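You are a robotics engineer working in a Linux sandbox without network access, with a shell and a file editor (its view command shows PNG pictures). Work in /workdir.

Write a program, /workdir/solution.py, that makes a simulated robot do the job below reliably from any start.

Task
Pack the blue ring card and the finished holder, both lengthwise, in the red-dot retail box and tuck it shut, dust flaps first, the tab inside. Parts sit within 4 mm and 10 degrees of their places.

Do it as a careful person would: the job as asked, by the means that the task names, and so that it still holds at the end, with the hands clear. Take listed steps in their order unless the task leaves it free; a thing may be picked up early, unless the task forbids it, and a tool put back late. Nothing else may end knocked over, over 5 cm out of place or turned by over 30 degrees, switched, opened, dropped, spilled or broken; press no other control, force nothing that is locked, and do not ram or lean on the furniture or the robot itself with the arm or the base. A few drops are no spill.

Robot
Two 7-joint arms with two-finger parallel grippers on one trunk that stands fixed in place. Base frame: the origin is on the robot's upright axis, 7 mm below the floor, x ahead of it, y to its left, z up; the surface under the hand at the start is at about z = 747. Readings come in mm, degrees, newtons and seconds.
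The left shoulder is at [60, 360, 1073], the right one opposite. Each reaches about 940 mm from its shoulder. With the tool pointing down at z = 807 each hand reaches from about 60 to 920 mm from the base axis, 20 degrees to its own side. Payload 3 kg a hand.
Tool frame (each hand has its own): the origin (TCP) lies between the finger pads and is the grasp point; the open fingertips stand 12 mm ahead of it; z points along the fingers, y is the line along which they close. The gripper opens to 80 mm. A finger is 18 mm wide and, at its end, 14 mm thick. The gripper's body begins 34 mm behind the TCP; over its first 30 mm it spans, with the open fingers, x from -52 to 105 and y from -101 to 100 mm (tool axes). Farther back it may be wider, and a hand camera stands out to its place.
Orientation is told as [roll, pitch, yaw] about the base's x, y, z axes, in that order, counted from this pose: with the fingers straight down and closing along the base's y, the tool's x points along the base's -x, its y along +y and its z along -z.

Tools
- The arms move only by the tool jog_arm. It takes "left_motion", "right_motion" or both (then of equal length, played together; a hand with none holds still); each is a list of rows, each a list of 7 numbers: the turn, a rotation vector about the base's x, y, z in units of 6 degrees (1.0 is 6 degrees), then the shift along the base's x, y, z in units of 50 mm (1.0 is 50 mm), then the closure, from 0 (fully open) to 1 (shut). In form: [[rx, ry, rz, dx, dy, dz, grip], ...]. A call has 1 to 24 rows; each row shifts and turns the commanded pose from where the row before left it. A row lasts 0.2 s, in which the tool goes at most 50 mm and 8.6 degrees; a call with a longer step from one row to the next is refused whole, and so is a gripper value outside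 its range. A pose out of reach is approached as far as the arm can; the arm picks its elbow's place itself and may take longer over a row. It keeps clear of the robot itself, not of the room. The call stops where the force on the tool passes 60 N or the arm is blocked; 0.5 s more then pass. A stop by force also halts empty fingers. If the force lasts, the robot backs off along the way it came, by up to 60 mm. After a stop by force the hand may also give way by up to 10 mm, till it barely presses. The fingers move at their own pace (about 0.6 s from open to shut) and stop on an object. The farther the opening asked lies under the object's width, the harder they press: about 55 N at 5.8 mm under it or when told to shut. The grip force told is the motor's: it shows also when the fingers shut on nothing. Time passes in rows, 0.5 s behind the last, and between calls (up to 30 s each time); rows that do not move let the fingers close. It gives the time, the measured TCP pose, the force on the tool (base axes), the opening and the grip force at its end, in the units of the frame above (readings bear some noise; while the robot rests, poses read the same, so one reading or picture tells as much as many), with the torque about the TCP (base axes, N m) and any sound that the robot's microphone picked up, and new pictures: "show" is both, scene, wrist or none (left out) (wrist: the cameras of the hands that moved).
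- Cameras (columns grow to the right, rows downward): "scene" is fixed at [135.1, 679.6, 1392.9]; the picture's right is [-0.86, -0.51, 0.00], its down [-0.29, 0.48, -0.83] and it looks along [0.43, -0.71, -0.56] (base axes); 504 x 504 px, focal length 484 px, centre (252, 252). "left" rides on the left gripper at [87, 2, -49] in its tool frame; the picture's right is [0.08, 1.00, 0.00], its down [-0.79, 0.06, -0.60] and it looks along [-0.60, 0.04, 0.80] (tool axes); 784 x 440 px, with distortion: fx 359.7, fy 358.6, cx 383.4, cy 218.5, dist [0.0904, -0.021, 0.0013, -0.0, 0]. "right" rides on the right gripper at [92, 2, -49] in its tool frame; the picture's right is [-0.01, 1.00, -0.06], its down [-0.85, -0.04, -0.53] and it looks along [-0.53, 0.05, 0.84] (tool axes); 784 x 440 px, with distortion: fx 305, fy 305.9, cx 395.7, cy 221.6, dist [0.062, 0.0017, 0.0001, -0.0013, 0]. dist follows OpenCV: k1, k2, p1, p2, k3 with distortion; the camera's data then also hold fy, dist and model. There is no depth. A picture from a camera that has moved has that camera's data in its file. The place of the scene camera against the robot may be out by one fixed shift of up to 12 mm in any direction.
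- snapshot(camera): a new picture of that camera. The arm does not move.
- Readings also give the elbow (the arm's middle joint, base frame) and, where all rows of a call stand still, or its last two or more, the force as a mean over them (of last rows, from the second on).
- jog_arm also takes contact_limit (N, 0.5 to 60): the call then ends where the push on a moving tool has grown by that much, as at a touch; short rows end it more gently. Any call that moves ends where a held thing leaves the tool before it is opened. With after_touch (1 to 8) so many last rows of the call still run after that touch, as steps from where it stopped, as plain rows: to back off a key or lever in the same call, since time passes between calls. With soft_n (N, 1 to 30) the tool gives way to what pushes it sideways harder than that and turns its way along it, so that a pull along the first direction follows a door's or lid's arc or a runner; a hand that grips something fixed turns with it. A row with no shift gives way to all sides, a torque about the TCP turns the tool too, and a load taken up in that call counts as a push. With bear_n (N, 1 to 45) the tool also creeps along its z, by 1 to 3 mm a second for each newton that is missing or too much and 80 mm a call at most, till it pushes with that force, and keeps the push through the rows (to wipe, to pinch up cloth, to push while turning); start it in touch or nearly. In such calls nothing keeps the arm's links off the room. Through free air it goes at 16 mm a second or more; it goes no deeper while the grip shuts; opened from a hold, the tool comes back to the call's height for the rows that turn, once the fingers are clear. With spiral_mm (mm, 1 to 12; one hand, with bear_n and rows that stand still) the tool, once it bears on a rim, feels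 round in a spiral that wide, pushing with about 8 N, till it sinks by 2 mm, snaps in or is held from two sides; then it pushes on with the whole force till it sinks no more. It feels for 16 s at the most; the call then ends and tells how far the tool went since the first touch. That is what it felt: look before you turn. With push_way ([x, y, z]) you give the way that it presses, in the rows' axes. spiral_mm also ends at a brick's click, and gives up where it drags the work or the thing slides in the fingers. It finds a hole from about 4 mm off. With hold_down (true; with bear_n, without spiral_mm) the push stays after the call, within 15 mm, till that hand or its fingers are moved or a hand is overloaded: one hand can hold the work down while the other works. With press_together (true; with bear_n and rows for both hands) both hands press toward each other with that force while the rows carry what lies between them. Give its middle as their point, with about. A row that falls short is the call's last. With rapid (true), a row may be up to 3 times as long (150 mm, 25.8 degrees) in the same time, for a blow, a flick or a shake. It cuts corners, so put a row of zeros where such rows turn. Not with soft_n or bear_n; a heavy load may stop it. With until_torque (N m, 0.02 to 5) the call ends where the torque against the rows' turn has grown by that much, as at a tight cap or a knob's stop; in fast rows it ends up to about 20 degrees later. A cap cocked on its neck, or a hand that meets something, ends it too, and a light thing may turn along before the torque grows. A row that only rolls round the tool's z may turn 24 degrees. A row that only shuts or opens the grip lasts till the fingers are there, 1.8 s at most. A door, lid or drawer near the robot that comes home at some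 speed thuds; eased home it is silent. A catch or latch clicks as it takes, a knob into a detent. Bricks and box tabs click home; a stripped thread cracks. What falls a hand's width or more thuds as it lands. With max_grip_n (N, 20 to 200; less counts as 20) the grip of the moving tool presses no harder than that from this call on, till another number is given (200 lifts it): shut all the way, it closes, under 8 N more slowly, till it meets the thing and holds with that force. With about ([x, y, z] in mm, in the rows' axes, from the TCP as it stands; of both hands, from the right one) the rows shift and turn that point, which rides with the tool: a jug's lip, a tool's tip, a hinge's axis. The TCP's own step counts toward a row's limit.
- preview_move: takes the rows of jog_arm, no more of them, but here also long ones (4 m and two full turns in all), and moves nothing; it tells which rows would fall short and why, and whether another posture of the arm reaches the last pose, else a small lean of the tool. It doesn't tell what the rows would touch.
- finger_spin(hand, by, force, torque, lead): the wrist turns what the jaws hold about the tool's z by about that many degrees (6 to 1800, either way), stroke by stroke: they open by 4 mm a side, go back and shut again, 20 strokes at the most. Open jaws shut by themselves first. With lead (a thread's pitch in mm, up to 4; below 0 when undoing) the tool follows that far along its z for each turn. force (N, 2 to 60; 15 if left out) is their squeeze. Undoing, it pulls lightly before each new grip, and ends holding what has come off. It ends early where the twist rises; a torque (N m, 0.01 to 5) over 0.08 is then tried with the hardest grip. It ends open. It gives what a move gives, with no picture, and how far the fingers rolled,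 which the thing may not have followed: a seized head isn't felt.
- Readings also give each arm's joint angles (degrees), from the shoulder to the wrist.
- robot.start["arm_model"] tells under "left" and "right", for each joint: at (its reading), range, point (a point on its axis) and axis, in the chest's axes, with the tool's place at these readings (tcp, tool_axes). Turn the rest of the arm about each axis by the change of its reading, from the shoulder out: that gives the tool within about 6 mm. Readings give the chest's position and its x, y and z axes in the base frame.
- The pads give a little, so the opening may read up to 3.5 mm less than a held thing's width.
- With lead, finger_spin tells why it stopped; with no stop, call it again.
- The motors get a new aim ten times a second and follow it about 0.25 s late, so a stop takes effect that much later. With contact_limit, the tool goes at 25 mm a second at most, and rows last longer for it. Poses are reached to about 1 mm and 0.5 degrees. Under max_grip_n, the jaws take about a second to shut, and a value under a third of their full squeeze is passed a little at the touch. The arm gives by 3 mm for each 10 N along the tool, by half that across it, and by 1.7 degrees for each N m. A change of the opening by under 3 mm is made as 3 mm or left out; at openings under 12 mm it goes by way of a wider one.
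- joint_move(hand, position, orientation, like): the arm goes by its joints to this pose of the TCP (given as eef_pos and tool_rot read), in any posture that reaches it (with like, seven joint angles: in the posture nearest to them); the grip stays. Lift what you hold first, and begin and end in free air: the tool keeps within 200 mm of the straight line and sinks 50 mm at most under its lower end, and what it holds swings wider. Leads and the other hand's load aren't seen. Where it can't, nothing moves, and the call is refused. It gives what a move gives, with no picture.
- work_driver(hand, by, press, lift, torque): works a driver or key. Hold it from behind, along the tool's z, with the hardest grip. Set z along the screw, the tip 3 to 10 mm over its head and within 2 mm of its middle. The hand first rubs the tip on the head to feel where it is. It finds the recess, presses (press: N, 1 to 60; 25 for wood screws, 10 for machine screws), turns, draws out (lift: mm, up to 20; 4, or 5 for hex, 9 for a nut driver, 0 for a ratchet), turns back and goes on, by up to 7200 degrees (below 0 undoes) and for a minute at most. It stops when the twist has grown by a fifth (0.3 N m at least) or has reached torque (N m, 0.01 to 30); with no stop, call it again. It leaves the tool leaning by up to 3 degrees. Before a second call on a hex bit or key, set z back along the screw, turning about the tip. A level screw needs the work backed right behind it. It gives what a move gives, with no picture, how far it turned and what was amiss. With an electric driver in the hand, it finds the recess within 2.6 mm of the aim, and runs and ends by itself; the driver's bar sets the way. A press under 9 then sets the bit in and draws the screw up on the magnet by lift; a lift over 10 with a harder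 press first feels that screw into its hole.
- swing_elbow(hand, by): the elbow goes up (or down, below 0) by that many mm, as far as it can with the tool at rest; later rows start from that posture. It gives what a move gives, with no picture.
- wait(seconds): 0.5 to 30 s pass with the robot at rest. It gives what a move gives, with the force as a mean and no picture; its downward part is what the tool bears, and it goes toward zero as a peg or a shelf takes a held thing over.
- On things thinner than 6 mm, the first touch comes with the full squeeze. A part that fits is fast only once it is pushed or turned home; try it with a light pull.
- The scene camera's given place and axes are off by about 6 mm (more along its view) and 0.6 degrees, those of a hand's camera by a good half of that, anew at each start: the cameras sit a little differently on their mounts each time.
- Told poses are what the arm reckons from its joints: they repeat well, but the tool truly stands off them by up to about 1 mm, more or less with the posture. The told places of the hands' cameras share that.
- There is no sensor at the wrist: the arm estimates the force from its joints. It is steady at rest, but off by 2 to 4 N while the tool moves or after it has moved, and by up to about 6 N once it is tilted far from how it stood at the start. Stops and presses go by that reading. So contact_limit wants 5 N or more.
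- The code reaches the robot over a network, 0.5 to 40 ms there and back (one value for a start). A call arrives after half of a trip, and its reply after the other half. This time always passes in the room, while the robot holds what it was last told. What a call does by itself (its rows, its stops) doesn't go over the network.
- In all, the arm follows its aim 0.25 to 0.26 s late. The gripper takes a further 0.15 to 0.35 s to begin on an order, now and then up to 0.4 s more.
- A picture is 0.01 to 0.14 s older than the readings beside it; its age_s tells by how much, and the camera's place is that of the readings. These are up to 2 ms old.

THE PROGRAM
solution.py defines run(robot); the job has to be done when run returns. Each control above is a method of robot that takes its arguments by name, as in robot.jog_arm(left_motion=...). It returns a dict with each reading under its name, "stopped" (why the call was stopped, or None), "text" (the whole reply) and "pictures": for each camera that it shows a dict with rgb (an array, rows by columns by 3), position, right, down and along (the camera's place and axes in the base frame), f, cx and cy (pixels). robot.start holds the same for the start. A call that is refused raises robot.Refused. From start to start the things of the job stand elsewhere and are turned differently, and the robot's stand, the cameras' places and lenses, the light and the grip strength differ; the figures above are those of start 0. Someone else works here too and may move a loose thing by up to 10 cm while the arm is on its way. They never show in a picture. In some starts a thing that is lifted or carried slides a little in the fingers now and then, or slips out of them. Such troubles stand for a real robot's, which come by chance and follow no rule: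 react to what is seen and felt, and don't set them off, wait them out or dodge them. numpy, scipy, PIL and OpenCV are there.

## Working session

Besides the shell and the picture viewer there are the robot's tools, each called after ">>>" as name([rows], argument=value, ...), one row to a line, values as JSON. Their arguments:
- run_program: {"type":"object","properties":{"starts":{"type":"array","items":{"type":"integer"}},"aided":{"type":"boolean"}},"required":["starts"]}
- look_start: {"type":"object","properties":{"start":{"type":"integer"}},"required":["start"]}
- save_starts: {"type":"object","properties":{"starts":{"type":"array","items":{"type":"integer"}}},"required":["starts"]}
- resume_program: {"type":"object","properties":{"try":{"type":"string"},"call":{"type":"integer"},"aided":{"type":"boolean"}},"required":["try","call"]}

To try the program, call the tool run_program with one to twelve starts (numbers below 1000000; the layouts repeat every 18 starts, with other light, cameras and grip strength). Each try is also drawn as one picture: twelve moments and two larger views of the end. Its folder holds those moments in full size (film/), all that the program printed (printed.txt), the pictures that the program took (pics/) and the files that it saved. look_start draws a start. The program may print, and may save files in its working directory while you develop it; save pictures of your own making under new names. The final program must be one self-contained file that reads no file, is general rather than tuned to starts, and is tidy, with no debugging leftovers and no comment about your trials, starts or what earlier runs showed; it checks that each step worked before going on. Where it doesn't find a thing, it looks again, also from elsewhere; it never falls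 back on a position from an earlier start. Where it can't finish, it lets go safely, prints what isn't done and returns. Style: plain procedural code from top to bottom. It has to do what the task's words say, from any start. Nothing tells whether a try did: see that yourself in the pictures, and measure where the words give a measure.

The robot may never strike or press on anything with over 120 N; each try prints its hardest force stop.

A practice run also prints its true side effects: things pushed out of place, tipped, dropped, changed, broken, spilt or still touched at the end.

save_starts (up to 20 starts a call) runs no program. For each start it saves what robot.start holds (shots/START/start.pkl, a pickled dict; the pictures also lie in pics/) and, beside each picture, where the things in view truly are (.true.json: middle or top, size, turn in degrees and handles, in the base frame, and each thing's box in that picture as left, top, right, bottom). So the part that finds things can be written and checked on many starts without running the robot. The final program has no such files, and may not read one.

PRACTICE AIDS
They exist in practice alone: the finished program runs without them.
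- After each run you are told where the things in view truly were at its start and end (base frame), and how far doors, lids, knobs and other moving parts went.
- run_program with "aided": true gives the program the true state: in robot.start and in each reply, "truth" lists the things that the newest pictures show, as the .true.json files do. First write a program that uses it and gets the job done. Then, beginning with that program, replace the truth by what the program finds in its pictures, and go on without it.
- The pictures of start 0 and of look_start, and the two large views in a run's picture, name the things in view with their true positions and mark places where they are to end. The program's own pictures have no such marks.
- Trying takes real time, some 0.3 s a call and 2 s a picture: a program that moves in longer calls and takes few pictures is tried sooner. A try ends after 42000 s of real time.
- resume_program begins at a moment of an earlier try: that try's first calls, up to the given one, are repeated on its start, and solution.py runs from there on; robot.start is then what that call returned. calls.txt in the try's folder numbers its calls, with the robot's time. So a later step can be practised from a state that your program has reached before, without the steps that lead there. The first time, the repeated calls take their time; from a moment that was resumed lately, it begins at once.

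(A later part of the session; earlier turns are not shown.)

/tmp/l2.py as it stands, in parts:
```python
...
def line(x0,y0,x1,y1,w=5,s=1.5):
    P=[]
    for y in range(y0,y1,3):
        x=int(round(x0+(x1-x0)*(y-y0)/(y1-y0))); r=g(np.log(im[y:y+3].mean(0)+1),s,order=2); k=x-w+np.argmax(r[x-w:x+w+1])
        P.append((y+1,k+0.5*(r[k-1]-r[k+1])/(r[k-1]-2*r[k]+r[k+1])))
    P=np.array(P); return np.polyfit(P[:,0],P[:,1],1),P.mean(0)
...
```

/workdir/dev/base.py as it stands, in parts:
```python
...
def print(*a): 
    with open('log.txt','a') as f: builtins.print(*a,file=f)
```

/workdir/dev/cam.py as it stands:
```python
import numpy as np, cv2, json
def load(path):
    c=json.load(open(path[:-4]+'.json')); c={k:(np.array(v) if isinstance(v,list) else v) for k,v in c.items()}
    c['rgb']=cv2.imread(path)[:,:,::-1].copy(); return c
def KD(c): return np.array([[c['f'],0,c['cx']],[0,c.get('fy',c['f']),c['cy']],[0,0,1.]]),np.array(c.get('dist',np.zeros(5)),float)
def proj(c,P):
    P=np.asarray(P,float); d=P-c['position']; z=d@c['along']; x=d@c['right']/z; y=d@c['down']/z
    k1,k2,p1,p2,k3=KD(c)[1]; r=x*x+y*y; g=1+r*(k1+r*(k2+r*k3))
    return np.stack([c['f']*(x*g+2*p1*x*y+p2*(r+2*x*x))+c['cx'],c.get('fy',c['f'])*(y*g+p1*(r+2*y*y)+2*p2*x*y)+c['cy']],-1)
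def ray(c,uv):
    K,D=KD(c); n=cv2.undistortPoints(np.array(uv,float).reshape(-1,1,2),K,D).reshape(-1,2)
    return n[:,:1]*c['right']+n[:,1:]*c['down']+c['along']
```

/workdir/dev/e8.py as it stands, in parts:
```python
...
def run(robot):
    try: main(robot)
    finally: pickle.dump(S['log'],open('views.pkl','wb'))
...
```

>>> run_program(starts=[19,20,21,22,23,24,26,27], aided=true)

```text
start 19: the program ran to its end; ended at 143 s after 117 calls; force stops 0; side effects: none; picture: runs/016_start19/film.png
truly, at the start (base frame, mm): ring card middle [414.0, -111.0, 794.0], turned 85.0 degrees; finished holder middle [443.0, 254.0, 771.0], turned 19.0 degrees; red-dot retail box right dust flap middle [518.0, -5.0, 872.0], turned to 92.0 degrees (shut 0.0, open 90.0); red-dot retail box tuck tab middle [538.0, 69.0, 891.0], turned to 20.0 degrees (shut 90.0, open 22.0); red-dot retail box lid middle [537.0, 69.0, 875.0], turned to 100.0 degrees (shut 0.0, open 110.0); red-dot retail box left dust flap middle [532.0, 146.0, 872.0], turned to 92.0 degrees (shut 0.0, open 90.0); green-sealed box middle [614.0, 494.0, 804.0], turned -85.0 degrees; red-sealed box middle [672.0, 498.0, 804.0], turned -85.0 degrees; red-dot retail box middle [524.0, 70.0, 806.0], turned -95.0 degrees; blue-sealed box middle [729.0, 506.0, 804.0], turned -85.0 degrees; packing pallet middle [487.0, 74.0, 761.0], turned -95.0 degrees; ribbed foam stand middle [701.0, 503.0, 753.0], turned -85.0 degrees; orange-sealed box middle [787.0, 509.0, 804.0], turned -85.0 degrees; retail box leaflet middle [806.0, 43.0, 869.0], turned -99.0 degrees
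truly, at the end (base frame, mm): red-dot retail box lid middle [525.0, 70.0, 865.0], turned to -0.0 degrees (shut 0.0, open 110.0); red-dot retail box tuck tab middle [514.0, 71.0, 858.0], turned to 87.8 degrees (shut 90.0, open 22.0); red-dot retail box right dust flap middle [518.0, 3.0, 863.0], turned to 0.9 degrees (shut 0.0, open 90.0); red-dot retail box middle [524.0, 70.0, 806.0], turned -95.0 degrees; packing pallet middle [487.0, 74.0, 761.0], turned -95.0 degrees; retail box leaflet middle [806.0, 43.0, 869.0], turned -99.0 degrees
truly, parts that move: red-dot retail box right dust flap turns from 0 (shut) to 90 (open) degrees: 92 at the start, -0 to 92 on the way, 0.9 at the end; red-dot retail box tuck tab turns from 90 (shut) to 22 (open) degrees: 20 at the start, -0 to 115.8 on the way, 87.8 at the end; red-dot retail box lid turns from 0 (shut) to 110 (open) degrees: 100 at the start, -0 to 175 on the way, -0 at the end; red-dot retail box left dust flap turns from 0 (shut) to 90 (open) degrees: 92 at the start, 0.2 to 92 on the way, 12.3 at the end

start 20: the program ran to its end; ended at 145 s after 117 calls; force stops 0; side effects: none; picture: runs/016_start20/film.png
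truly, at the start (base frame, mm): ring card middle [427.0, -253.0, 811.0], turned 88.0 degrees; finished holder middle [419.0, 149.0, 786.0], turned 7.0 degrees; red-dot retail box right dust flap middle [531.0, -134.0, 894.0], turned to 92.0 degrees (shut 0.0, open 90.0); red-dot retail box tuck tab middle [548.0, -52.0, 915.0], turned to 20.0 degrees (shut 90.0, open 22.0); red-dot retail box lid middle [547.0, -52.0, 897.0], turned to 100.0 degrees (shut 0.0, open 110.0); red-dot retail box left dust flap middle [537.0, 30.0, 894.0], turned to 92.0 degrees (shut 0.0, open 90.0); red-dot retail box middle [534.0, -52.0, 823.0], turned -92.0 degrees; packing pallet middle [494.0, -51.0, 775.0], turned -92.0 degrees; red-sealed box middle [718.0, 424.0, 816.0], turned -108.0 degrees; blue-sealed box middle [774.0, 408.0, 816.0], turned -108.0 degrees; retail box leaflet middle [829.0, -66.0, 881.0], turned -101.0 degrees; green-sealed box middle [663.0, 443.0, 816.0], turned -108.0 degrees; orange-sealed box middle [828.0, 389.0, 816.0], turned -108.0 degrees
truly, at the end (base frame, mm): red-dot retail box lid middle [534.0, -52.0, 886.0], turned to -0.0 degrees (shut 0.0, open 110.0); red-dot retail box right dust flap middle [531.0, -125.0, 885.0], turned to 0.9 degrees (shut 0.0, open 90.0); red-dot retail box middle [533.0, -52.0, 823.0], turned -92.0 degrees; packing pallet middle [494.0, -51.0, 775.0], turned -92.0 degrees; retail box leaflet middle [829.0, -66.0, 881.0], turned -101.0 degrees
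truly, parts that move: red-dot retail box right dust flap turns from 0 (shut) to 90 (open) degrees: 92 at the start, -0 to 92 on the way, 0.9 at the end; red-dot retail box tuck tab turns from 90 (shut) to 22 (open) degrees: 20 at the start, -0 to 125 on the way, 88.1 at the end; red-dot retail box lid turns from 0 (shut) to 110 (open) degrees: 100 at the start, -0 to 175 on the way, -0 at the end; red-dot retail box left dust flap turns from 0 (shut) to 90 (open) degrees: 92 at the start, -0 to 92 on the way, 0.9 at the end

start 21: the program ran to its end; ended at 148 s after 117 calls; force stops 0; side effects: none; picture: runs/016_start21/film.png
truly, at the start (base frame, mm): ring card middle [398.0, -226.0, 799.0], turned 93.0 degrees; finished holder middle [365.0, 147.0, 776.0], turned 171.0 degrees; red-dot retail box left dust flap middle [481.0, 50.0, 878.0], turned to 92.0 degrees (shut 0.0, open 90.0); red-dot retail box tuck tab middle [498.0, -27.0, 898.0], turned to 20.0 degrees (shut 90.0, open 22.0); red-dot retail box lid middle [497.0, -27.0, 881.0], turned to 100.0 degrees (shut 0.0, open 110.0); red-dot retail box right dust flap middle [488.0, -105.0, 878.0], turned to 92.0 degrees (shut 0.0, open 90.0); retail box leaflet middle [736.0, -140.0, 873.0], turned -85.0 degrees; red-dot retail box middle [484.0, -28.0, 811.0], turned -87.0 degrees; green-sealed box middle [624.0, 380.0, 808.0], turned -47.0 degrees; red-sealed box middle [667.0, 418.0, 808.0], turned -47.0 degrees; packing pallet middle [447.0, -29.0, 765.0], turned -87.0 degrees
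truly, at the end (base frame, mm): red-dot retail box lid middle [485.0, -28.0, 871.0], turned to -0.0 degrees (shut 0.0, open 110.0); red-dot retail box tuck tab middle [474.0, -28.0, 865.0], turned to 87.8 degrees (shut 90.0, open 22.0); red-dot retail box right dust flap middle [487.0, -97.0, 870.0], turned to 0.8 degrees (shut 0.0, open 90.0); red-dot retail box middle [484.0, -28.0, 811.0], turned -88.0 degrees; packing pallet middle [447.0, -29.0, 765.0], turned -87.0 degrees; retail box leaflet middle [736.0, -140.0, 873.0], turned -85.0 degrees; green-sealed box middle [624.0, 380.0, 808.0], turned -47.0 degrees
truly, parts that move: red-dot retail box left dust flap turns from 0 (shut) to 90 (open) degrees: 92 at the start, -0 to 92 on the way, 9 at the end; red-dot retail box tuck tab turns from 90 (shut) to 22 (open) degrees: 20 at the start, -0 to 125 on the way, 87.8 at the end; red-dot retail box lid turns from 0 (shut) to 110 (open) degrees: 100 at the start, -0 to 175 on the way, -0 at the end; red-dot retail box right dust flap turns from 0 (shut) to 90 (open) degrees: 92 at the start, -0 to 92 on the way, 0.8 at the end

start 22: the program ran to its end; ended at 148 s after 117 calls; force stops 0; side effects: none; picture: runs/016_start22/film.png
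truly, at the start (base frame, mm): ring card middle [454.0, -299.0, 809.0], turned 85.0 degrees; finished holder middle [478.0, 83.0, 784.0], turned 171.0 degrees; red-dot retail box left dust flap middle [580.0, -26.0, 891.0], turned to 92.0 degrees (shut 0.0, open 90.0); red-dot retail box tuck tab middle [586.0, -108.0, 912.0], turned to 20.0 degrees (shut 90.0, open 22.0); red-dot retail box lid middle [585.0, -108.0, 894.0], turned to 100.0 degrees (shut 0.0, open 110.0); red-dot retail box right dust flap middle [564.0, -187.0, 891.0], turned to 92.0 degrees (shut 0.0, open 90.0); red-dot retail box middle [572.0, -107.0, 821.0], turned -95.0 degrees; packing pallet middle [532.0, -103.0, 773.0], turned -95.0 degrees; green-sealed box middle [683.0, 375.0, 814.0], turned -121.0 degrees; red-sealed box middle [732.0, 344.0, 814.0], turned -121.0 degrees
truly, at the end (base frame, mm): red-dot retail box lid middle [573.0, -108.0, 884.0], turned to -0.0 degrees (shut 0.0, open 110.0); red-dot retail box right dust flap middle [566.0, -179.0, 882.0], turned to 0.9 degrees (shut 0.0, open 90.0); red-dot retail box middle [572.0, -107.0, 821.0], turned -95.0 degrees; packing pallet middle [532.0, -103.0, 773.0], turned -95.0 degrees; retail box leaflet middle [857.0, -105.0, 880.0], turned -107.0 degrees
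truly, parts that move: red-dot retail box left dust flap turns from 0 (shut) to 90 (open) degrees: 92 at the start, -0 to 92 on the way, 10.6 at the end; red-dot retail box tuck tab turns from 90 (shut) to 22 (open) degrees: 20 at the start, -0 to 120.7 on the way, 87.8 at the end; red-dot retail box lid turns from 0 (shut) to 110 (open) degrees: 100 at the start, -0 to 175 on the way, -0 at the end; red-dot retail box right dust flap turns from 0 (shut) to 90 (open) degrees: 92 at the start, -0 to 92 on the way, 0.9 at the end

start 23: the program ran to its end; ended at 142 s after 117 calls; force stops 0; side effects: none; picture: runs/016_start23/film.png
truly, at the start (base frame, mm): ring card middle [400.0, -262.0, 805.0], turned 90.0 degrees; finished holder middle [404.0, 107.0, 782.0], turned 6.0 degrees; red-dot retail box right dust flap middle [494.0, -145.0, 884.0], turned to 92.0 degrees (shut 0.0, open 90.0); red-dot retail box left dust flap middle [493.0, 9.0, 884.0], turned to 92.0 degrees (shut 0.0, open 90.0); red-dot retail box tuck tab middle [507.0, -68.0, 903.0], turned to 20.0 degrees (shut 90.0, open 22.0); red-dot retail box lid middle [506.0, -68.0, 887.0], turned to 100.0 degrees (shut 0.0, open 110.0); retail box leaflet middle [754.0, -126.0, 879.0], turned -82.0 degrees; red-dot retail box middle [493.0, -68.0, 817.0], turned -90.0 degrees; packing pallet middle [455.0, -68.0, 771.0], turned -90.0 degrees; green-sealed box middle [573.0, 362.0, 814.0], turned -95.0 degrees; red-sealed box middle [631.0, 355.0, 814.0], turned -95.0 degrees; blue-sealed box middle [689.0, 352.0, 814.0], turned -95.0 degrees; orange-sealed box middle [747.0, 345.0, 814.0], turned -95.0 degrees
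truly, at the end (base frame, mm): red-dot retail box lid middle [494.0, -68.0, 877.0], turned to -0.0 degrees (shut 0.0, open 110.0); red-dot retail box tuck tab middle [483.0, -68.0, 870.0], turned to 87.8 degrees (shut 90.0, open 22.0); red-dot retail box right dust flap middle [493.0, -137.0, 875.0], turned to 0.9 degrees (shut 0.0, open 90.0); red-dot retail box middle [493.0, -68.0, 817.0], turned -90.0 degrees; packing pallet middle [455.0, -68.0, 771.0], turned -90.0 degrees; retail box leaflet middle [754.0, -126.0, 879.0], turned -82.0 degrees
truly, parts that move: red-dot retail box right dust flap turns from 0 (shut) to 90 (open) degrees: 92 at the start, 0.5 to 92 on the way, 0.9 at the end; red-dot retail box left dust flap turns from 0 (shut) to 90 (open) degrees: 92 at the start, -0 to 92 on the way, 13.2 at the end; red-dot retail box tuck tab turns from 90 (shut) to 22 (open) degrees: 20 at the start, -0 to 121.5 on the way, 87.8 at the end; red-dot retail box lid turns from 0 (shut) to 110 (open) degrees: 100 at the start, -0 to 175 on the way, -0 at the end

start 24: the program ran to its end; ended at 142 s after 117 calls; force stops 0; side effects: none; picture: runs/016_start24/film.png
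truly, at the start (base frame, mm): ring card middle [489.0, -220.0, 799.0], turned 94.0 degrees; finished holder middle [481.0, 159.0, 775.0], turned -25.0 degrees; red-dot retail box left dust flap middle [568.0, 58.0, 878.0], turned to 92.0 degrees (shut 0.0, open 90.0); red-dot retail box tuck tab middle [586.0, -19.0, 897.0], turned to 20.0 degrees (shut 90.0, open 22.0); red-dot retail box right dust flap middle [577.0, -97.0, 878.0], turned to 92.0 degrees (shut 0.0, open 90.0); red-dot retail box lid middle [585.0, -19.0, 881.0], turned to 100.0 degrees (shut 0.0, open 110.0); red-dot retail box middle [572.0, -20.0, 811.0], turned -86.0 degrees; green-sealed box middle [622.0, 416.0, 807.0], turned -97.0 degrees; packing pallet middle [534.0, -22.0, 765.0], turned -86.0 degrees; red-sealed box middle [680.0, 407.0, 807.0], turned -97.0 degrees; blue-sealed box middle [738.0, 402.0, 807.0], turned -97.0 degrees
truly, at the end (base frame, mm): red-dot retail box lid middle [573.0, -21.0, 871.0], turned to -0.0 degrees (shut 0.0, open 110.0); red-dot retail box tuck tab middle [562.0, -21.0, 864.0], turned to 87.8 degrees (shut 90.0, open 22.0); red-dot retail box right dust flap middle [576.0, -89.0, 869.0], turned to 0.8 degrees (shut 0.0, open 90.0); red-dot retail box middle [572.0, -21.0, 811.0], turned -87.0 degrees; packing pallet middle [534.0, -22.0, 765.0], turned -86.0 degrees; retail box leaflet middle [864.0, 37.0, 873.0], turned -92.0 degrees
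truly, parts that move: red-dot retail box left dust flap turns from 0 (shut) to 90 (open) degrees: 92 at the start, -0 to 92 on the way, 12.6 at the end; red-dot retail box tuck tab turns from 90 (shut) to 22 (open) degrees: 20 at the start, -0 to 117.1 on the way, 87.8 at the end; red-dot retail box right dust flap turns from 0 (shut) to 90 (open) degrees: 92 at the start, -0 to 92 on the way, 0.8 at the end; red-dot retail box lid turns from 0 (shut) to 110 (open) degrees: 100 at the start, -0 to 175 on the way, -0 at the end

start 26: the program ran to its end; ended at 148 s after 117 calls; force stops 0; side effects: none; picture: runs/016_start26/film.png
truly, at the start (base frame, mm): ring card middle [485.0, -308.0, 793.0], turned 84.0 degrees; finished holder middle [524.0, 84.0, 768.0], turned -1.0 degrees; red-dot retail box right dust flap middle [596.0, -195.0, 876.0], turned to 92.0 degrees (shut 0.0, open 90.0); red-dot retail box tuck tab middle [618.0, -116.0, 897.0], turned to 20.0 degrees (shut 90.0, open 22.0); red-dot retail box lid middle [618.0, -115.0, 879.0], turned to 100.0 degrees (shut 0.0, open 110.0); red-dot retail box left dust flap middle [613.0, -33.0, 876.0], turned to 92.0 degrees (shut 0.0, open 90.0); red-dot retail box middle [604.0, -114.0, 805.0], turned -96.0 degrees; packing pallet middle [564.0, -110.0, 757.0], turned -96.0 degrees; green-sealed box middle [699.0, 314.0, 798.0], turned -101.0 degrees; red-sealed box middle [756.0, 301.0, 798.0], turned -101.0 degrees
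truly, at the end (base frame, mm): red-dot retail box lid middle [605.0, -114.0, 868.0], turned to -0.0 degrees (shut 0.0, open 110.0); red-dot retail box tuck tab middle [594.0, -113.0, 862.0], turned to 87.9 degrees (shut 90.0, open 22.0); red-dot retail box right dust flap middle [597.0, -186.0, 867.0], turned to 0.8 degrees (shut 0.0, open 90.0); red-dot retail box middle [604.0, -114.0, 805.0], turned -96.0 degrees; packing pallet middle [564.0, -110.0, 757.0], turned -96.0 degrees; retail box leaflet middle [844.0, -183.0, 864.0], turned -97.0 degrees
truly, parts that move: red-dot retail box right dust flap turns from 0 (shut) to 90 (open) degrees: 92 at the start, -0 to 92 on the way, 0.8 at the end; red-dot retail box tuck tab turns from 90 (shut) to 22 (open) degrees: 20 at the start, -0 to 125 on the way, 87.9 at the end; red-dot retail box lid turns from 0 (shut) to 110 (open) degrees: 100 at the start, -0 to 175 on the way, -0 at the end; red-dot retail box left dust flap turns from 0 (shut) to 90 (open) degrees: 92 at the start, -0 to 92 on the way, 12.6 at the end

start 27: the program ran to its end; ended at 139 s after 117 calls; force stops 0; side effects: none; picture: runs/016_start27/film.png
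truly, at the start (base frame, mm): ring card middle [415.0, -178.0, 794.0], turned 88.0 degrees; finished holder middle [438.0, 194.0, 773.0], turned -90.0 degrees; red-dot retail box left dust flap middle [533.0, 83.0, 873.0], turned to 92.0 degrees (shut 0.0, open 90.0); red-dot retail box tuck tab middle [547.0, 6.0, 892.0], turned to 20.0 degrees (shut 90.0, open 22.0); red-dot retail box lid middle [546.0, 6.0, 875.0], turned to 100.0 degrees (shut 0.0, open 110.0); red-dot retail box right dust flap middle [534.0, -71.0, 873.0], turned to 92.0 degrees (shut 0.0, open 90.0); green-sealed box middle [634.0, 381.0, 803.0], turned -37.0 degrees; red-dot retail box middle [533.0, 6.0, 806.0], turned -90.0 degrees; red-sealed box middle [671.0, 426.0, 803.0], turned -37.0 degrees; packing pallet middle [496.0, 6.0, 760.0], turned -90.0 degrees; blue-sealed box middle [704.0, 473.0, 803.0], turned -37.0 degrees; ribbed foam stand middle [687.0, 450.0, 753.0], turned -37.0 degrees
truly, at the end (base frame, mm): red-dot retail box lid middle [534.0, 6.0, 865.0], turned to -0.0 degrees (shut 0.0, open 110.0); red-dot retail box right dust flap middle [533.0, -63.0, 864.0], turned to 0.9 degrees (shut 0.0, open 90.0); red-dot retail box middle [533.0, 6.0, 806.0], turned -90.0 degrees; packing pallet middle [496.0, 6.0, 760.0], turned -90.0 degrees; retail box leaflet middle [832.0, -35.0, 868.0], turned -83.0 degrees; green-sealed box middle [634.0, 381.0, 803.0], turned -37.0 degrees
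truly, parts that move: red-dot retail box left dust flap turns from 0 (shut) to 90 (open) degrees: 92 at the start, 0.2 to 92 on the way, 13 at the end; red-dot retail box tuck tab turns from 90 (shut) to 22 (open) degrees: 20 at the start, -0 to 125 on the way, 87.8 at the end; red-dot retail box lid turns from 0 (shut) to 110 (open) degrees: 100 at the start, -0 to 175 on the way, -0 at the end; red-dot retail box right dust flap turns from 0 (shut) to 90 (open) degrees: 92 at the start, 0.4 to 92 on the way, 0.9 at the end
```

```bash
cd /workdir && for d in runs/016*; do echo $d; grep -E "STOP|before|want|release |landed|^end|card held" $d/log.txt | cut -c1-130; done
```

```text
runs/016_start19
card held: box 0,0 t0 | card 7.1,-0.3,40 t0 y0 | lid 138 tab 11  F[-0.8, 0.4, 0.6]
before holder tilt 8.0 [-3.6 -4.3 56.9] [ -3.8 -37.5  89.8] 4.7
want 5.2
release holder tilt 4.6 [-0.9 -1.1 -6.1] [ -1.7 -35.2  24.7] 4.7
landed holder tilt 3.3 [  0.    0.  -90.1] [ -1.1 -34.3  24.5] 12.9
end: box 0,-1 t0 | card 8.0,0.8,-9 t0 y0 | holder -0.1,1.0,-32 t90 y-1 | lid -0 tab 88 
runs/016_start20
card held: box 0,0 t0 | card 6.0,0.2,41 t0 y0 | lid 140 tab 11  F[2.0, 0.7, -1.9]
before holder tilt 3.1 [-2.  -1.1 58.2] [ -2.3 -39.6  90.2] 4.6
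want 5.2
release holder tilt 5.1 [ 0.   0.  -7.8] [ -0.2 -37.6  25.5] 4.6
landed holder tilt 3.1 [  0.   -1.  -96.8] [ -0.3 -37.6  25.6] 12.8
end: box 0,0 t0 | card 6.0,0.2,-9 t0 y0 | holder 0.1,-2.0,-34 t91 y0 | lid -0 tab 88 
runs/016_start21
card held: box 0,0 t0 | card 6.0,-0.2,42 t0 y0 | lid 139 tab 11  F[-2.4, 0.6, -0.8]
before holder tilt 3.4 [-2.   1.1 60. ] [ -1.9 -36.4  89.5] 4.7
want 3.3
release holder tilt 3.4 [ 0.  0. -4.] [  0.4 -37.   24.7] 4.7
landed holder tilt 2.9 [  0.   0. -91.] [  0.5 -37.1  24.7] 12.6
end: box 0,0 t0 | card 6.0,-0.2,-9 t0 y0 | holder 0.0,0.0,-32 t91 y0 | lid -0 tab 88 
runs/016_start22
card held: box 0,0 t0 | card 6.1,-0.4,40 t0 y0 | lid 140 tab 11  F[-0.6, 0.4, 1.5]
before holder tilt 2.6 [-3.2  1.7 60.1] [ -3.  -38.2  89.9] 5.1
want 3.3
release holder tilt 3.8 [-1.  -0.1 -5.9] [ -1.  -39.3  24.9] 5.1
landed holder tilt 3.0 [ -1.   -0.1 -95.9] [ -1.1 -39.4  24.9] 12.1
end: box 1,0 t0 | card 5.2,-1.5,-9 t0 y-1 | holder -2.0,-0.2,-34 t91 y-1 | lid -0 tab 88 
runs/016_start23
card held: box 0,0 t0 | card 5.0,-0.0,41 t0 y0 | lid 138 tab 11  F[1.6, -1.5, -0.2]
before holder tilt 3.4 [-3.  1. 61.] [ -3.6 -36.1  90. ] 4.9
want 2.5
release holder tilt 1.7 [-2.  0. -4.] [ -1.8 -37.2  24.5] 4.9
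landed holder tilt 2.9 [ -3.   5. -91.] [ -1.8 -37.2  24.6] 12.2
end: box 1,-0 t0 | card 5.0,-0.0,-9 t0 y0 | holder -3.0,5.0,-32 t91 y-1 | lid -0 tab 88 
runs/016_start24
card held: box 0,0 t0 | card 6.0,-0.3,40 t0 y0 | lid 138 tab 11  F[-1.8, -0.7, 0.2]
before holder tilt 3.4 [-3.1 -0.8 60. ] [ -3.2 -36.7  89.7] 5.1
want 3.3
release holder tilt 3.4 [-1.   0.1 -4. ] [ -1.1 -36.5  25.2] 5.1
landed holder tilt 3.4 [ -2.    0.1 -92. ] [ -1.1 -36.6  25.1] 12.0
end: box -0,-1 t0 | card 7.0,-0.4,-9 t0 y0 | holder -1.9,1.1,-33 t91 y0 | lid -0 tab 88 
runs/016_start26
card held: box 0,0 t0 | card 4.9,1.5,36 t0 y0 | lid 140 tab 11  F[0.7, -1.0, 2.6]
before holder tilt 5.6 [-3.  -0.3 57.4] [ -2.7 -37.9  89.9] 5.1
want 5.2
release holder tilt 4.8 [-1.1  0.9 -7.6] [ -0.8 -37.6  24.8] 5.1
landed holder tilt 2.8 [ -4.   -0.4 -95.6] [ -0.8 -37.5  24.6] 12.2
end: box 1,0 t0 | card 4.9,1.5,-9 t0 y0 | holder -1.0,-0.1,-33 t90 y0 | lid -0 tab 88 
runs/016_start27
card held: box 0,0 t0 | card 5.0,0.0,35 t0 y0 | lid 138 tab 11  F[1.0, -1.0, 1.1]
before holder tilt 0.1 [-3.  -1.  63.1] [ -2.6 -37.4  89.7] 4.8
want 5.2
release holder tilt 5.1 [-1.   1.  -4.9] [ -0.4 -33.4  24.6] 4.8
landed holder tilt 3.0 [  9.    1.  -90.9] [ -0.4 -33.4  24.4] 12.8
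end: box 1,0 t0 | card 0.0,0.0,-9 t0 y0 | holder 8.0,1.0,-32 t90 y0 | lid -0 tab 88 
```

```bash
cd /workdir && for k in 27 26; do sed -n 1,16p runs/016_start$k/log.txt | cut -c1-130; done; grep -h -E "^open|^off" runs/016*/log.txt | grep -v holder
```

```text
lid pressed: box 2,0 t3 | lid 175 tab -0  F[0.3, -2.1, 6.2]
lid free: box -1,0 t0 | lid 138 tab 11 
card: box 0,0 t0 | lid 138 tab 11 
card held: box 0,0 t0 | card 5.0,0.0,35 t0 y0 | lid 138 tab 11  F[1.0, -1.0, 1.1]
open: box 0,0 t0 | card -1.0,0.0,-9 t8 y0 | lid 138 tab 11 
off: box 0,0 t0 | card -1.0,0.0,-9 t8 y0 | lid 138 tab 11 
holder: box 0,0 t0 | card -1.0,0.0,-9 t8 y0 | lid 138 tab 11 
before holder tilt 0.1 [-3.  -1.  63.1] [ -2.6 -37.4  89.7] 4.8
want 5.2
holder held: box 0,0 t0 | card -1.0,0.0,-9 t8 y0 | holder -1.0,1.0,54 t90 y0 | lid 138 tab 11  F[-1.0, -0.5, -0.8]
release holder tilt 5.1 [-1.   1.  -4.9] [ -0.4 -33.4  24.6] 4.8
open: box 1,0 t0 | card -4.0,0.0,-9 t5 y0 | holder 8.0,1.0,-32 t90 y0 | lid 136 tab 12 
landed holder tilt 3.0 [  9.    1.  -90.9] [ -0.4 -33.4  24.4] 12.8
flaps: box 1,0 t0 | card 0.0,0.0,-9 t0 y0 | holder 7.0,1.0,-32 t90 y0 | lid 135 tab 12 
caged: box 1,0 t0 | card 0.0,0.0,-9 t0 y0 | holder 7.0,1.0,-32 t91 y0 | lid 135 tab 12  F[0.7, -6.5, 2.2]
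[  0.3        -77.1        -24.01810345] 25.5 0.2
lid pressed: box 3,0 t3 | lid 175 tab -0  F[-0.1, -0.9, 6.6]
lid free: box -1,-0 t0 | lid 140 tab 11 
card: box 0,0 t0 | lid 140 tab 11 
card held: box 0,0 t0 | card 4.9,1.5,36 t0 y0 | lid 140 tab 11  F[0.7, -1.0, 2.6]
open: box 0,0 t0 | card 4.9,1.5,-9 t0 y0 | lid 140 tab 11 
off: box 0,0 t0 | card 4.9,1.5,-9 t0 y0 | lid 140 tab 11 
holder: box 0,0 t0 | card 4.9,1.5,-9 t0 y0 | lid 140 tab 11 
before holder tilt 5.6 [-3.  -0.3 57.4] [ -2.7 -37.9  89.9] 5.1
want 5.2
holder held: box 0,0 t0 | card 4.9,1.5,-9 t0 y0 | holder -1.1,0.9,55 t90 y0 | lid 140 tab 11  F[-0.2, 0.7, -0.3]
release holder tilt 4.8 [-1.1  0.9 -7.6] [ -0.8 -37.6  24.8] 5.1
open: box 0,0 t0 | card 4.9,1.5,-9 t0 y0 | holder -4.0,-0.4,-33 t97 y0 | lid 140 tab 11 
landed holder tilt 2.8 [ -4.   -0.4 -95.6] [ -0.8 -37.5  24.6] 12.2
flaps: box 0,0 t0 | card 4.9,1.5,-9 t0 y0 | holder -4.0,-0.4,-33 t97 y0 | lid 139 tab 12 
caged: box 0,0 t0 | card 4.9,1.5,-9 t0 y0 | holder -4.0,-0.4,-33 t97 y0 | lid 139 tab 12  F[1.1, -0.6, 0.5]
[  0.80245937 -81.34252307 -24.24224138] 27.8 0.1
open: box 0,0 t0 | card 7.1,-0.3,-9 t0 y0 | lid 138 tab 11 
off: box 0,0 t0 | card 7.1,-0.3,-9 t0 y0 | lid 138 tab 11 
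open: box 0,0 t0 | card 6.0,0.2,-9 t0 y0 | lid 140 tab 11 
off: box 0,0 t0 | card 6.0,0.2,-9 t0 y0 | lid 140 tab 11 
open: box 0,0 t0 | card 6.0,-0.2,-9 t0 y0 | lid 138 tab 11 
off: box 0,0 t0 | card 6.0,-0.2,-9 t0 y0 | lid 138 tab 11 
open: box 0,0 t0 | card 6.2,-1.4,-9 t0 y0 | lid 140 tab 11 
off: box 0,0 t0 | card 6.2,-1.4,-9 t0 y0 | lid 140 tab 11 
open: box 0,0 t0 | card 5.0,-0.0,-9 t1 y0 | lid 138 tab 11 
off: box 0,0 t0 | card 5.0,-0.0,-9 t1 y0 | lid 138 tab 11 
open: box 0,0 t0 | card 6.0,-0.3,-9 t0 y0 | lid 138 tab 11 
off: box 0,0 t0 | card 6.0,-0.3,-9 t0 y0 | lid 138 tab 11 
open: box 0,0 t0 | card 4.9,1.5,-9 t0 y0 | lid 140 tab 11 
off: box 0,0 t0 | card 4.9,1.5,-9 t0 y0 | lid 140 tab 11 
open: box 0,0 t0 | card -1.0,0.0,-9 t8 y0 | lid 138 tab 11 
off: box 0,0 t0 | card -1.0,0.0,-9 t8 y0 | lid 138 tab 11 
```

```bash
cd /workdir
cat > dev/vw.py <<'EOF'
import sys,pickle,glob,numpy as np,cv2
def load(d): return pickle.load(open(d+'/views.pkl','rb'))
if __name__=='__main__':
    # vw.py cols scale tag[:i],tag run run..
    cols=int(sys.argv[1]); sc=float(sys.argv[2]); T=[]
    for d in sys.argv[4:]:
        L=load(d)
        for t in sys.argv[3].split(','):
            t,*i=t.split(':'); V=[v for v in L if v['tag']==t]
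            for v in ([V[int(i[0])]] if i else V):
                im=cv2.resize(v['rgb'][::-1,::-1,::-1].copy(),None,fx=sc,fy=sc,interpolation=cv2.INTER_AREA if sc<1 else cv2.INTER_CUBIC); cv2.putText(im,d[-7:]+' '+t,(3,12),0,0.45,(0,255,255)); T.append(im)
    while len(T)%cols: T.append(T[0]*0)
    cv2.imwrite('/tmp/m.png',np.vstack([np.hstack(T[i:i+cols]) for i in range(0,len(T),cols)]))
EOF
python dev/vw.py 3 0.66 over:0 runs/010_start7 runs/016*
```

```text
(no output)
```

View /tmp/m.png

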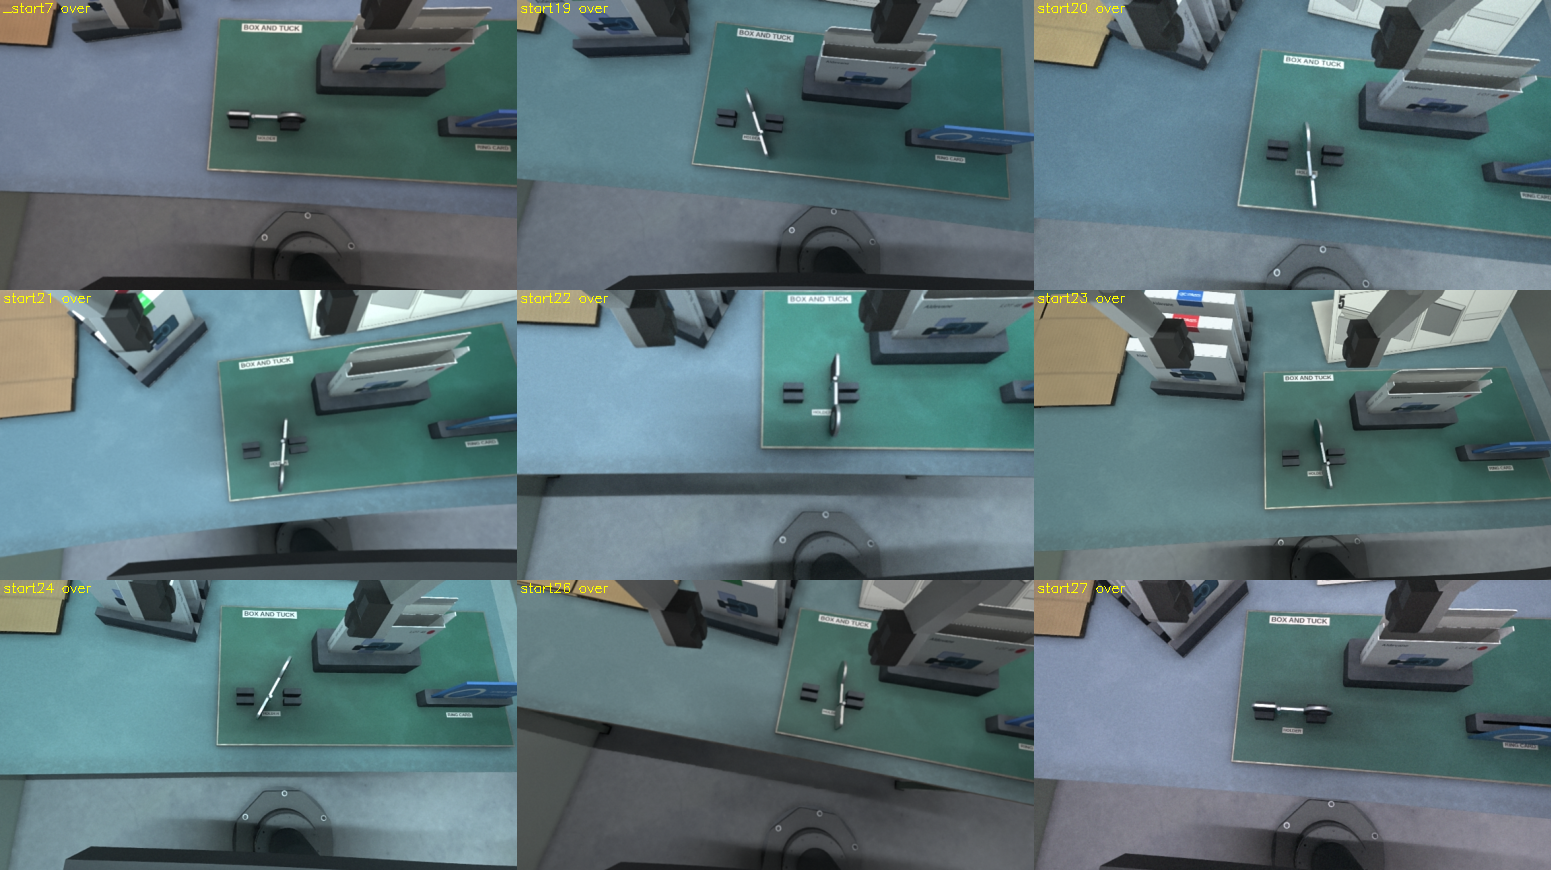

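```bash
cd /workdir && python dev/vw.py 3 0.66 box0,box1:1,card:0,card:1,cardheld,cardin,holder0,holder1:0 runs/016_start26
```

```text
(no output)
```

View /tmp/m.png

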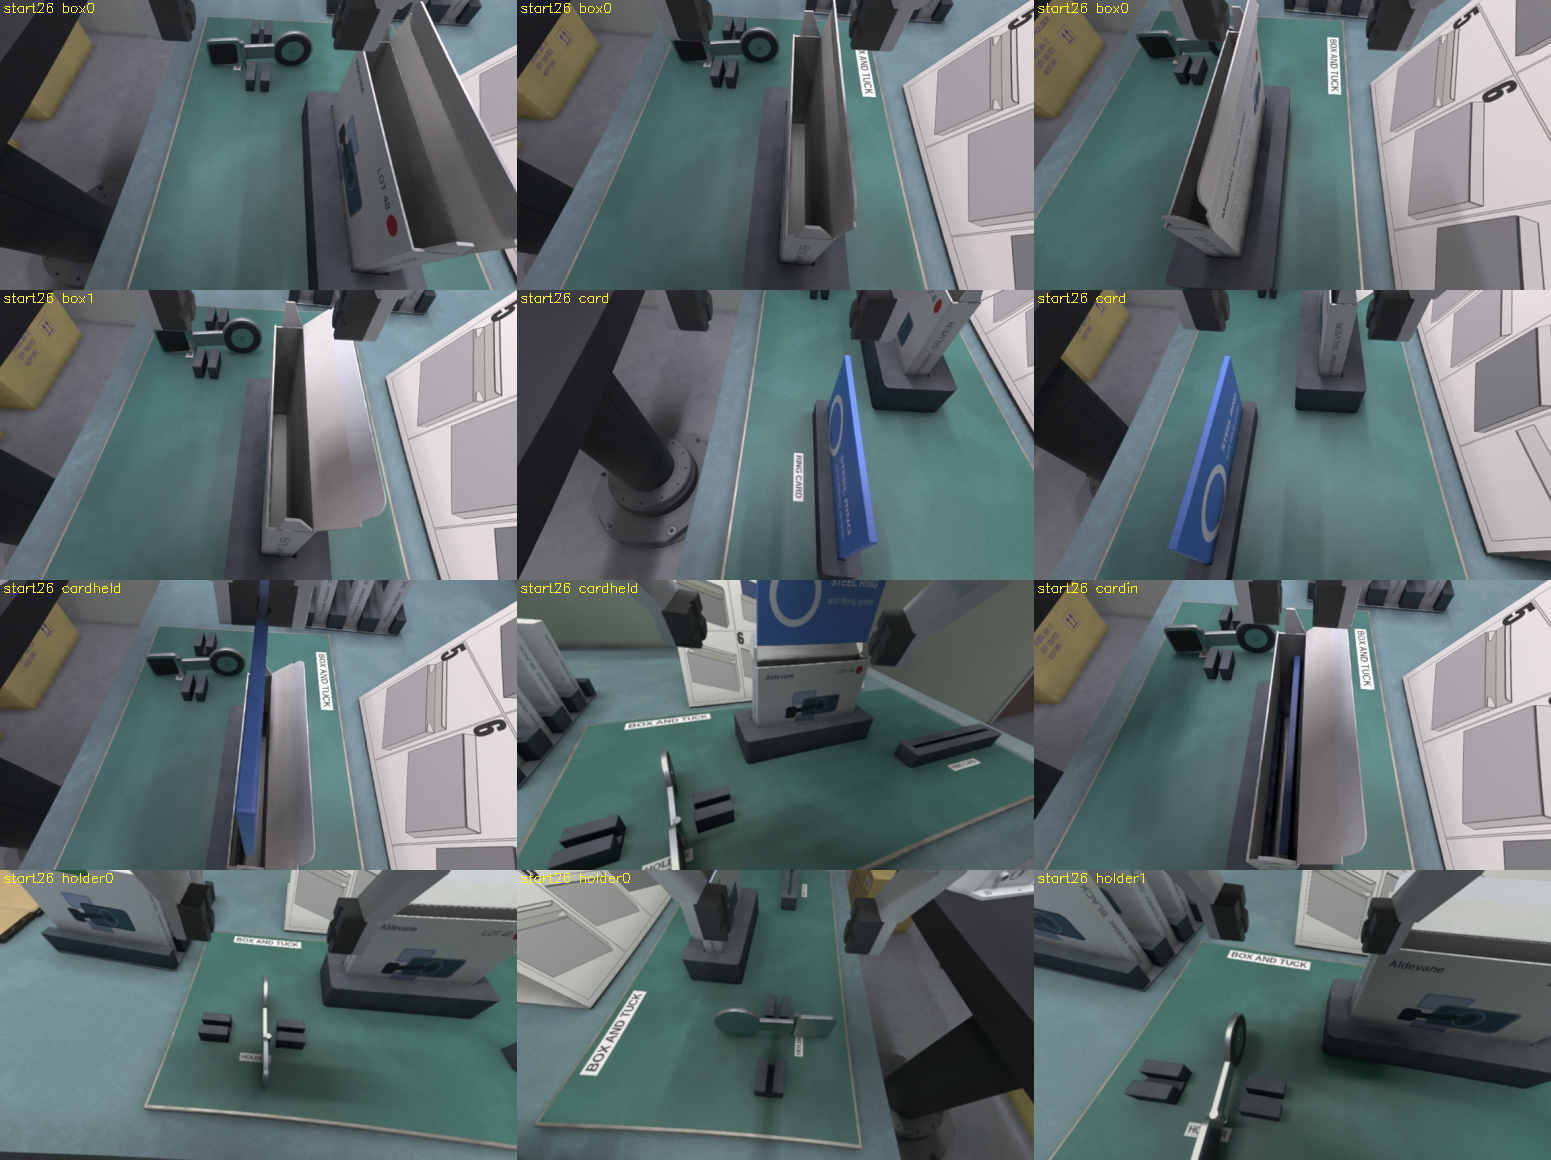

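```bash
cd /workdir && python dev/vw.py 3 0.66 holder1:2,holderheld,box2:1,cage:1,box3,tucked,shut runs/016_start19
```

```text
(no output)
```

View /tmp/m.png

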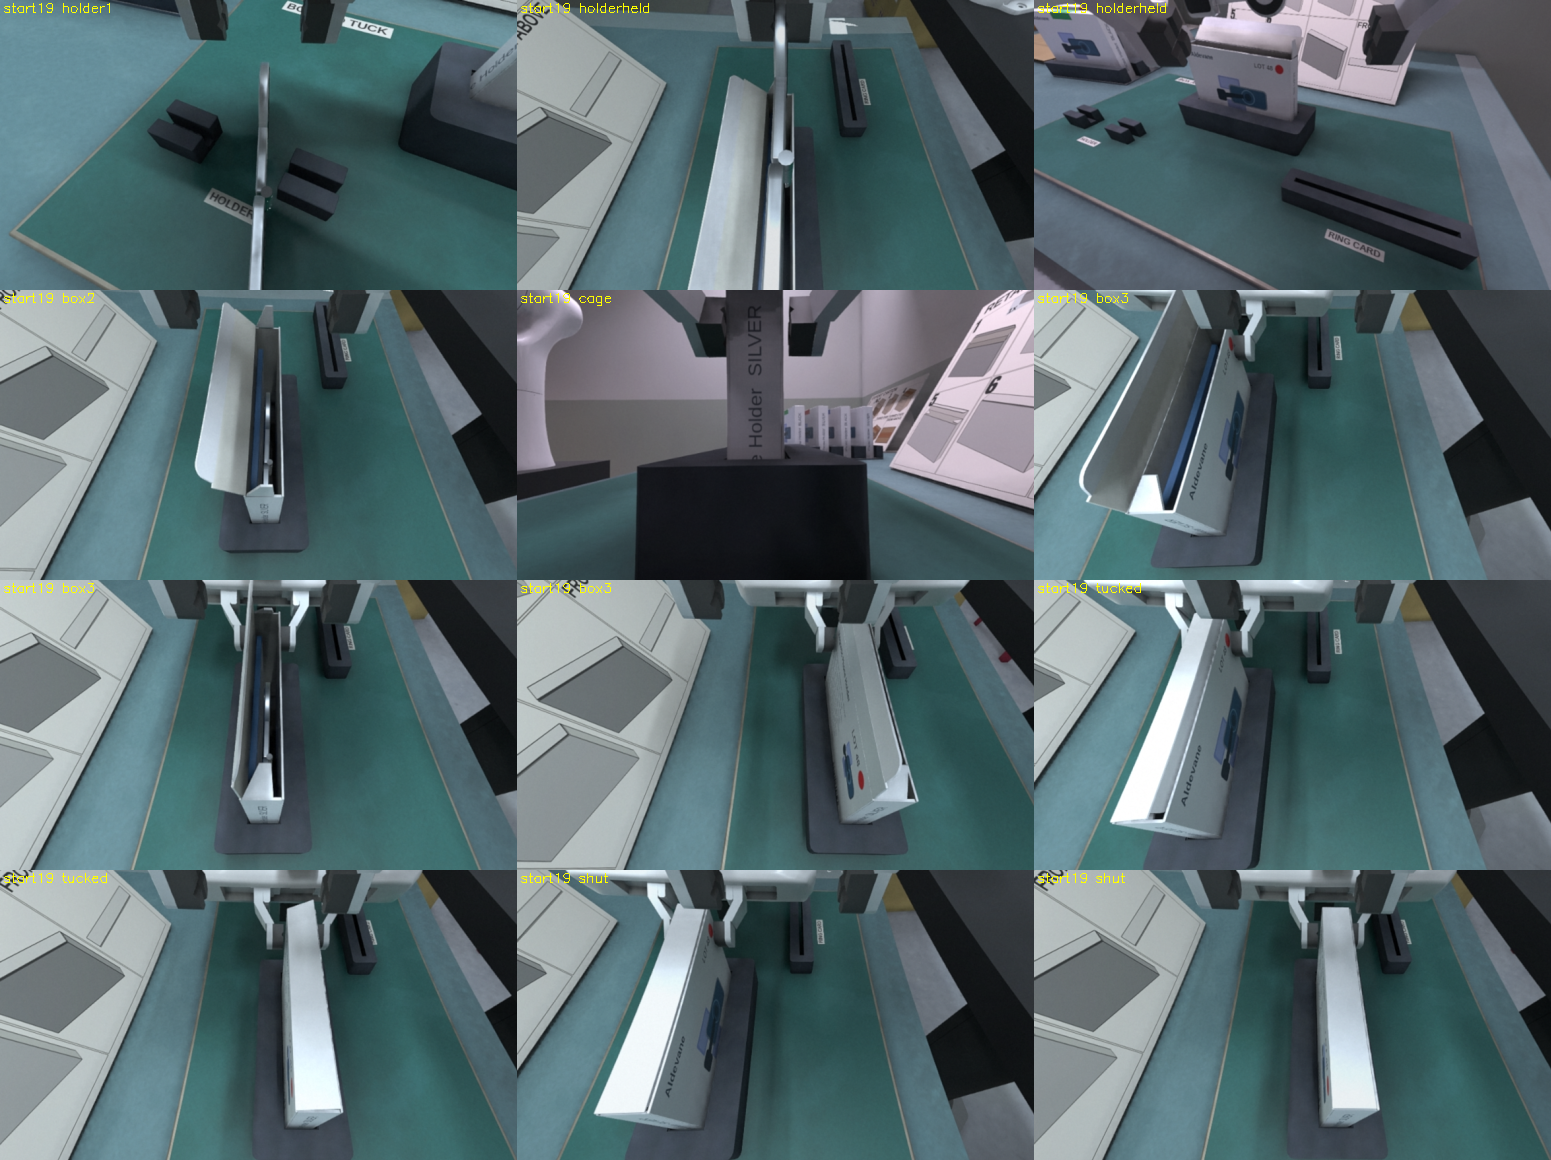

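```bash
cd /workdir && cat > dev/fz.py <<'EOF'
import sys; sys.path.insert(0,'dev')
from cam import *
import pickle,glob
from scipy.spatial.transform import Rotation as Rot
R0=np.diag([-1.,1,-1]); T=[]; out=[]
for k in range(18):
    st=pickle.load(open(f'shots/{k}/start.pkl','rb'))
    for h in('left','right'):
        c={a:(np.array(b) if isinstance(b,list) else b) for a,b in st['pictures'][h].items()}
        R=Rot.from_euler('xyz',st[h+'_tool_rot'],degrees=True).as_matrix()@R0; p=np.array(st[h+'_eef_pos'])
        uv=proj(c,p+np.array([[9,40,12],[9,-40,12],[-9,40,12],[-9,-40,12]])@R.T); out.append(uv[:,1].round().astype(int).tolist())
        if (k,h) in((0,'left'),(1,'left'),(3,'right'),(7,'right')):
            for sg in(1,-1):
                u=proj(c,p+R@[0,sg*46,5]); N=380; kk=-0.4
                M=np.array([[kk,0,u[0]-kk*N/2],[0,kk,u[1]-kk*N/2]])
                im=cv2.warpAffine(c['rgb'],M,(N,N),flags=cv2.INTER_CUBIC|cv2.WARP_INVERSE_MAP); im=(255*(im/255.)**0.6).astype(np.uint8)
                for a,b in (((9,40,12),(9,54,12)),((9,40,12),(-9,40,12)),((-9,40,12),(-9,40,-5)),((9,54,12),(9,54,-5))):
                    q=(proj(c,p+(np.array([a,b])*[1,sg,1])@R.T)-M[:,2])/kk; cv2.line(im,tuple(q[0].astype(int).tolist()),tuple(q[1].astype(int).tolist()),(255,0,0),1)
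                T.append(im)
print(sorted(out))
cv2.imwrite('/tmp/m.png',np.vstack([np.hstack(T[i:i+4]) for i in (0,4)])[:,:,::-1])
EOF
python dev/fz.py
```

```text
[[300, 329, 339, 365], [301, 313, 338, 348], [301, 321, 339, 359], [304, 326, 343, 363], [309, 330, 347, 369], [310, 311, 350, 350], [316, 309, 350, 344], [318, 313, 356, 352], [320, 305, 358, 347], [324, 313, 366, 354], [325, 295, 360, 333], [329, 324, 366, 363], [331, 315, 372, 359], [332, 328, 373, 370], [332, 341, 371, 379], [334, 317, 366, 352], [335, 339, 371, 376], [337, 352, 378, 391], [339, 355, 373, 390], [340, 311, 373, 345], [346, 346, 384, 385], [348, 356, 388, 395], [350, 383, 395, 428], [351, 335, 389, 373], [355, 354, 391, 391], [358, 337, 395, 376], [359, 334, 399, 376], [364, 370, 403, 409], [367, 353, 409, 396], [370, 357, 414, 405], [371, 356, 409, 396], [377, 346, 417, 387], [378, 358, 412, 394], [382, 357, 427, 403], [386, 385, 429, 429], [396, 384, 440, 431]]
```

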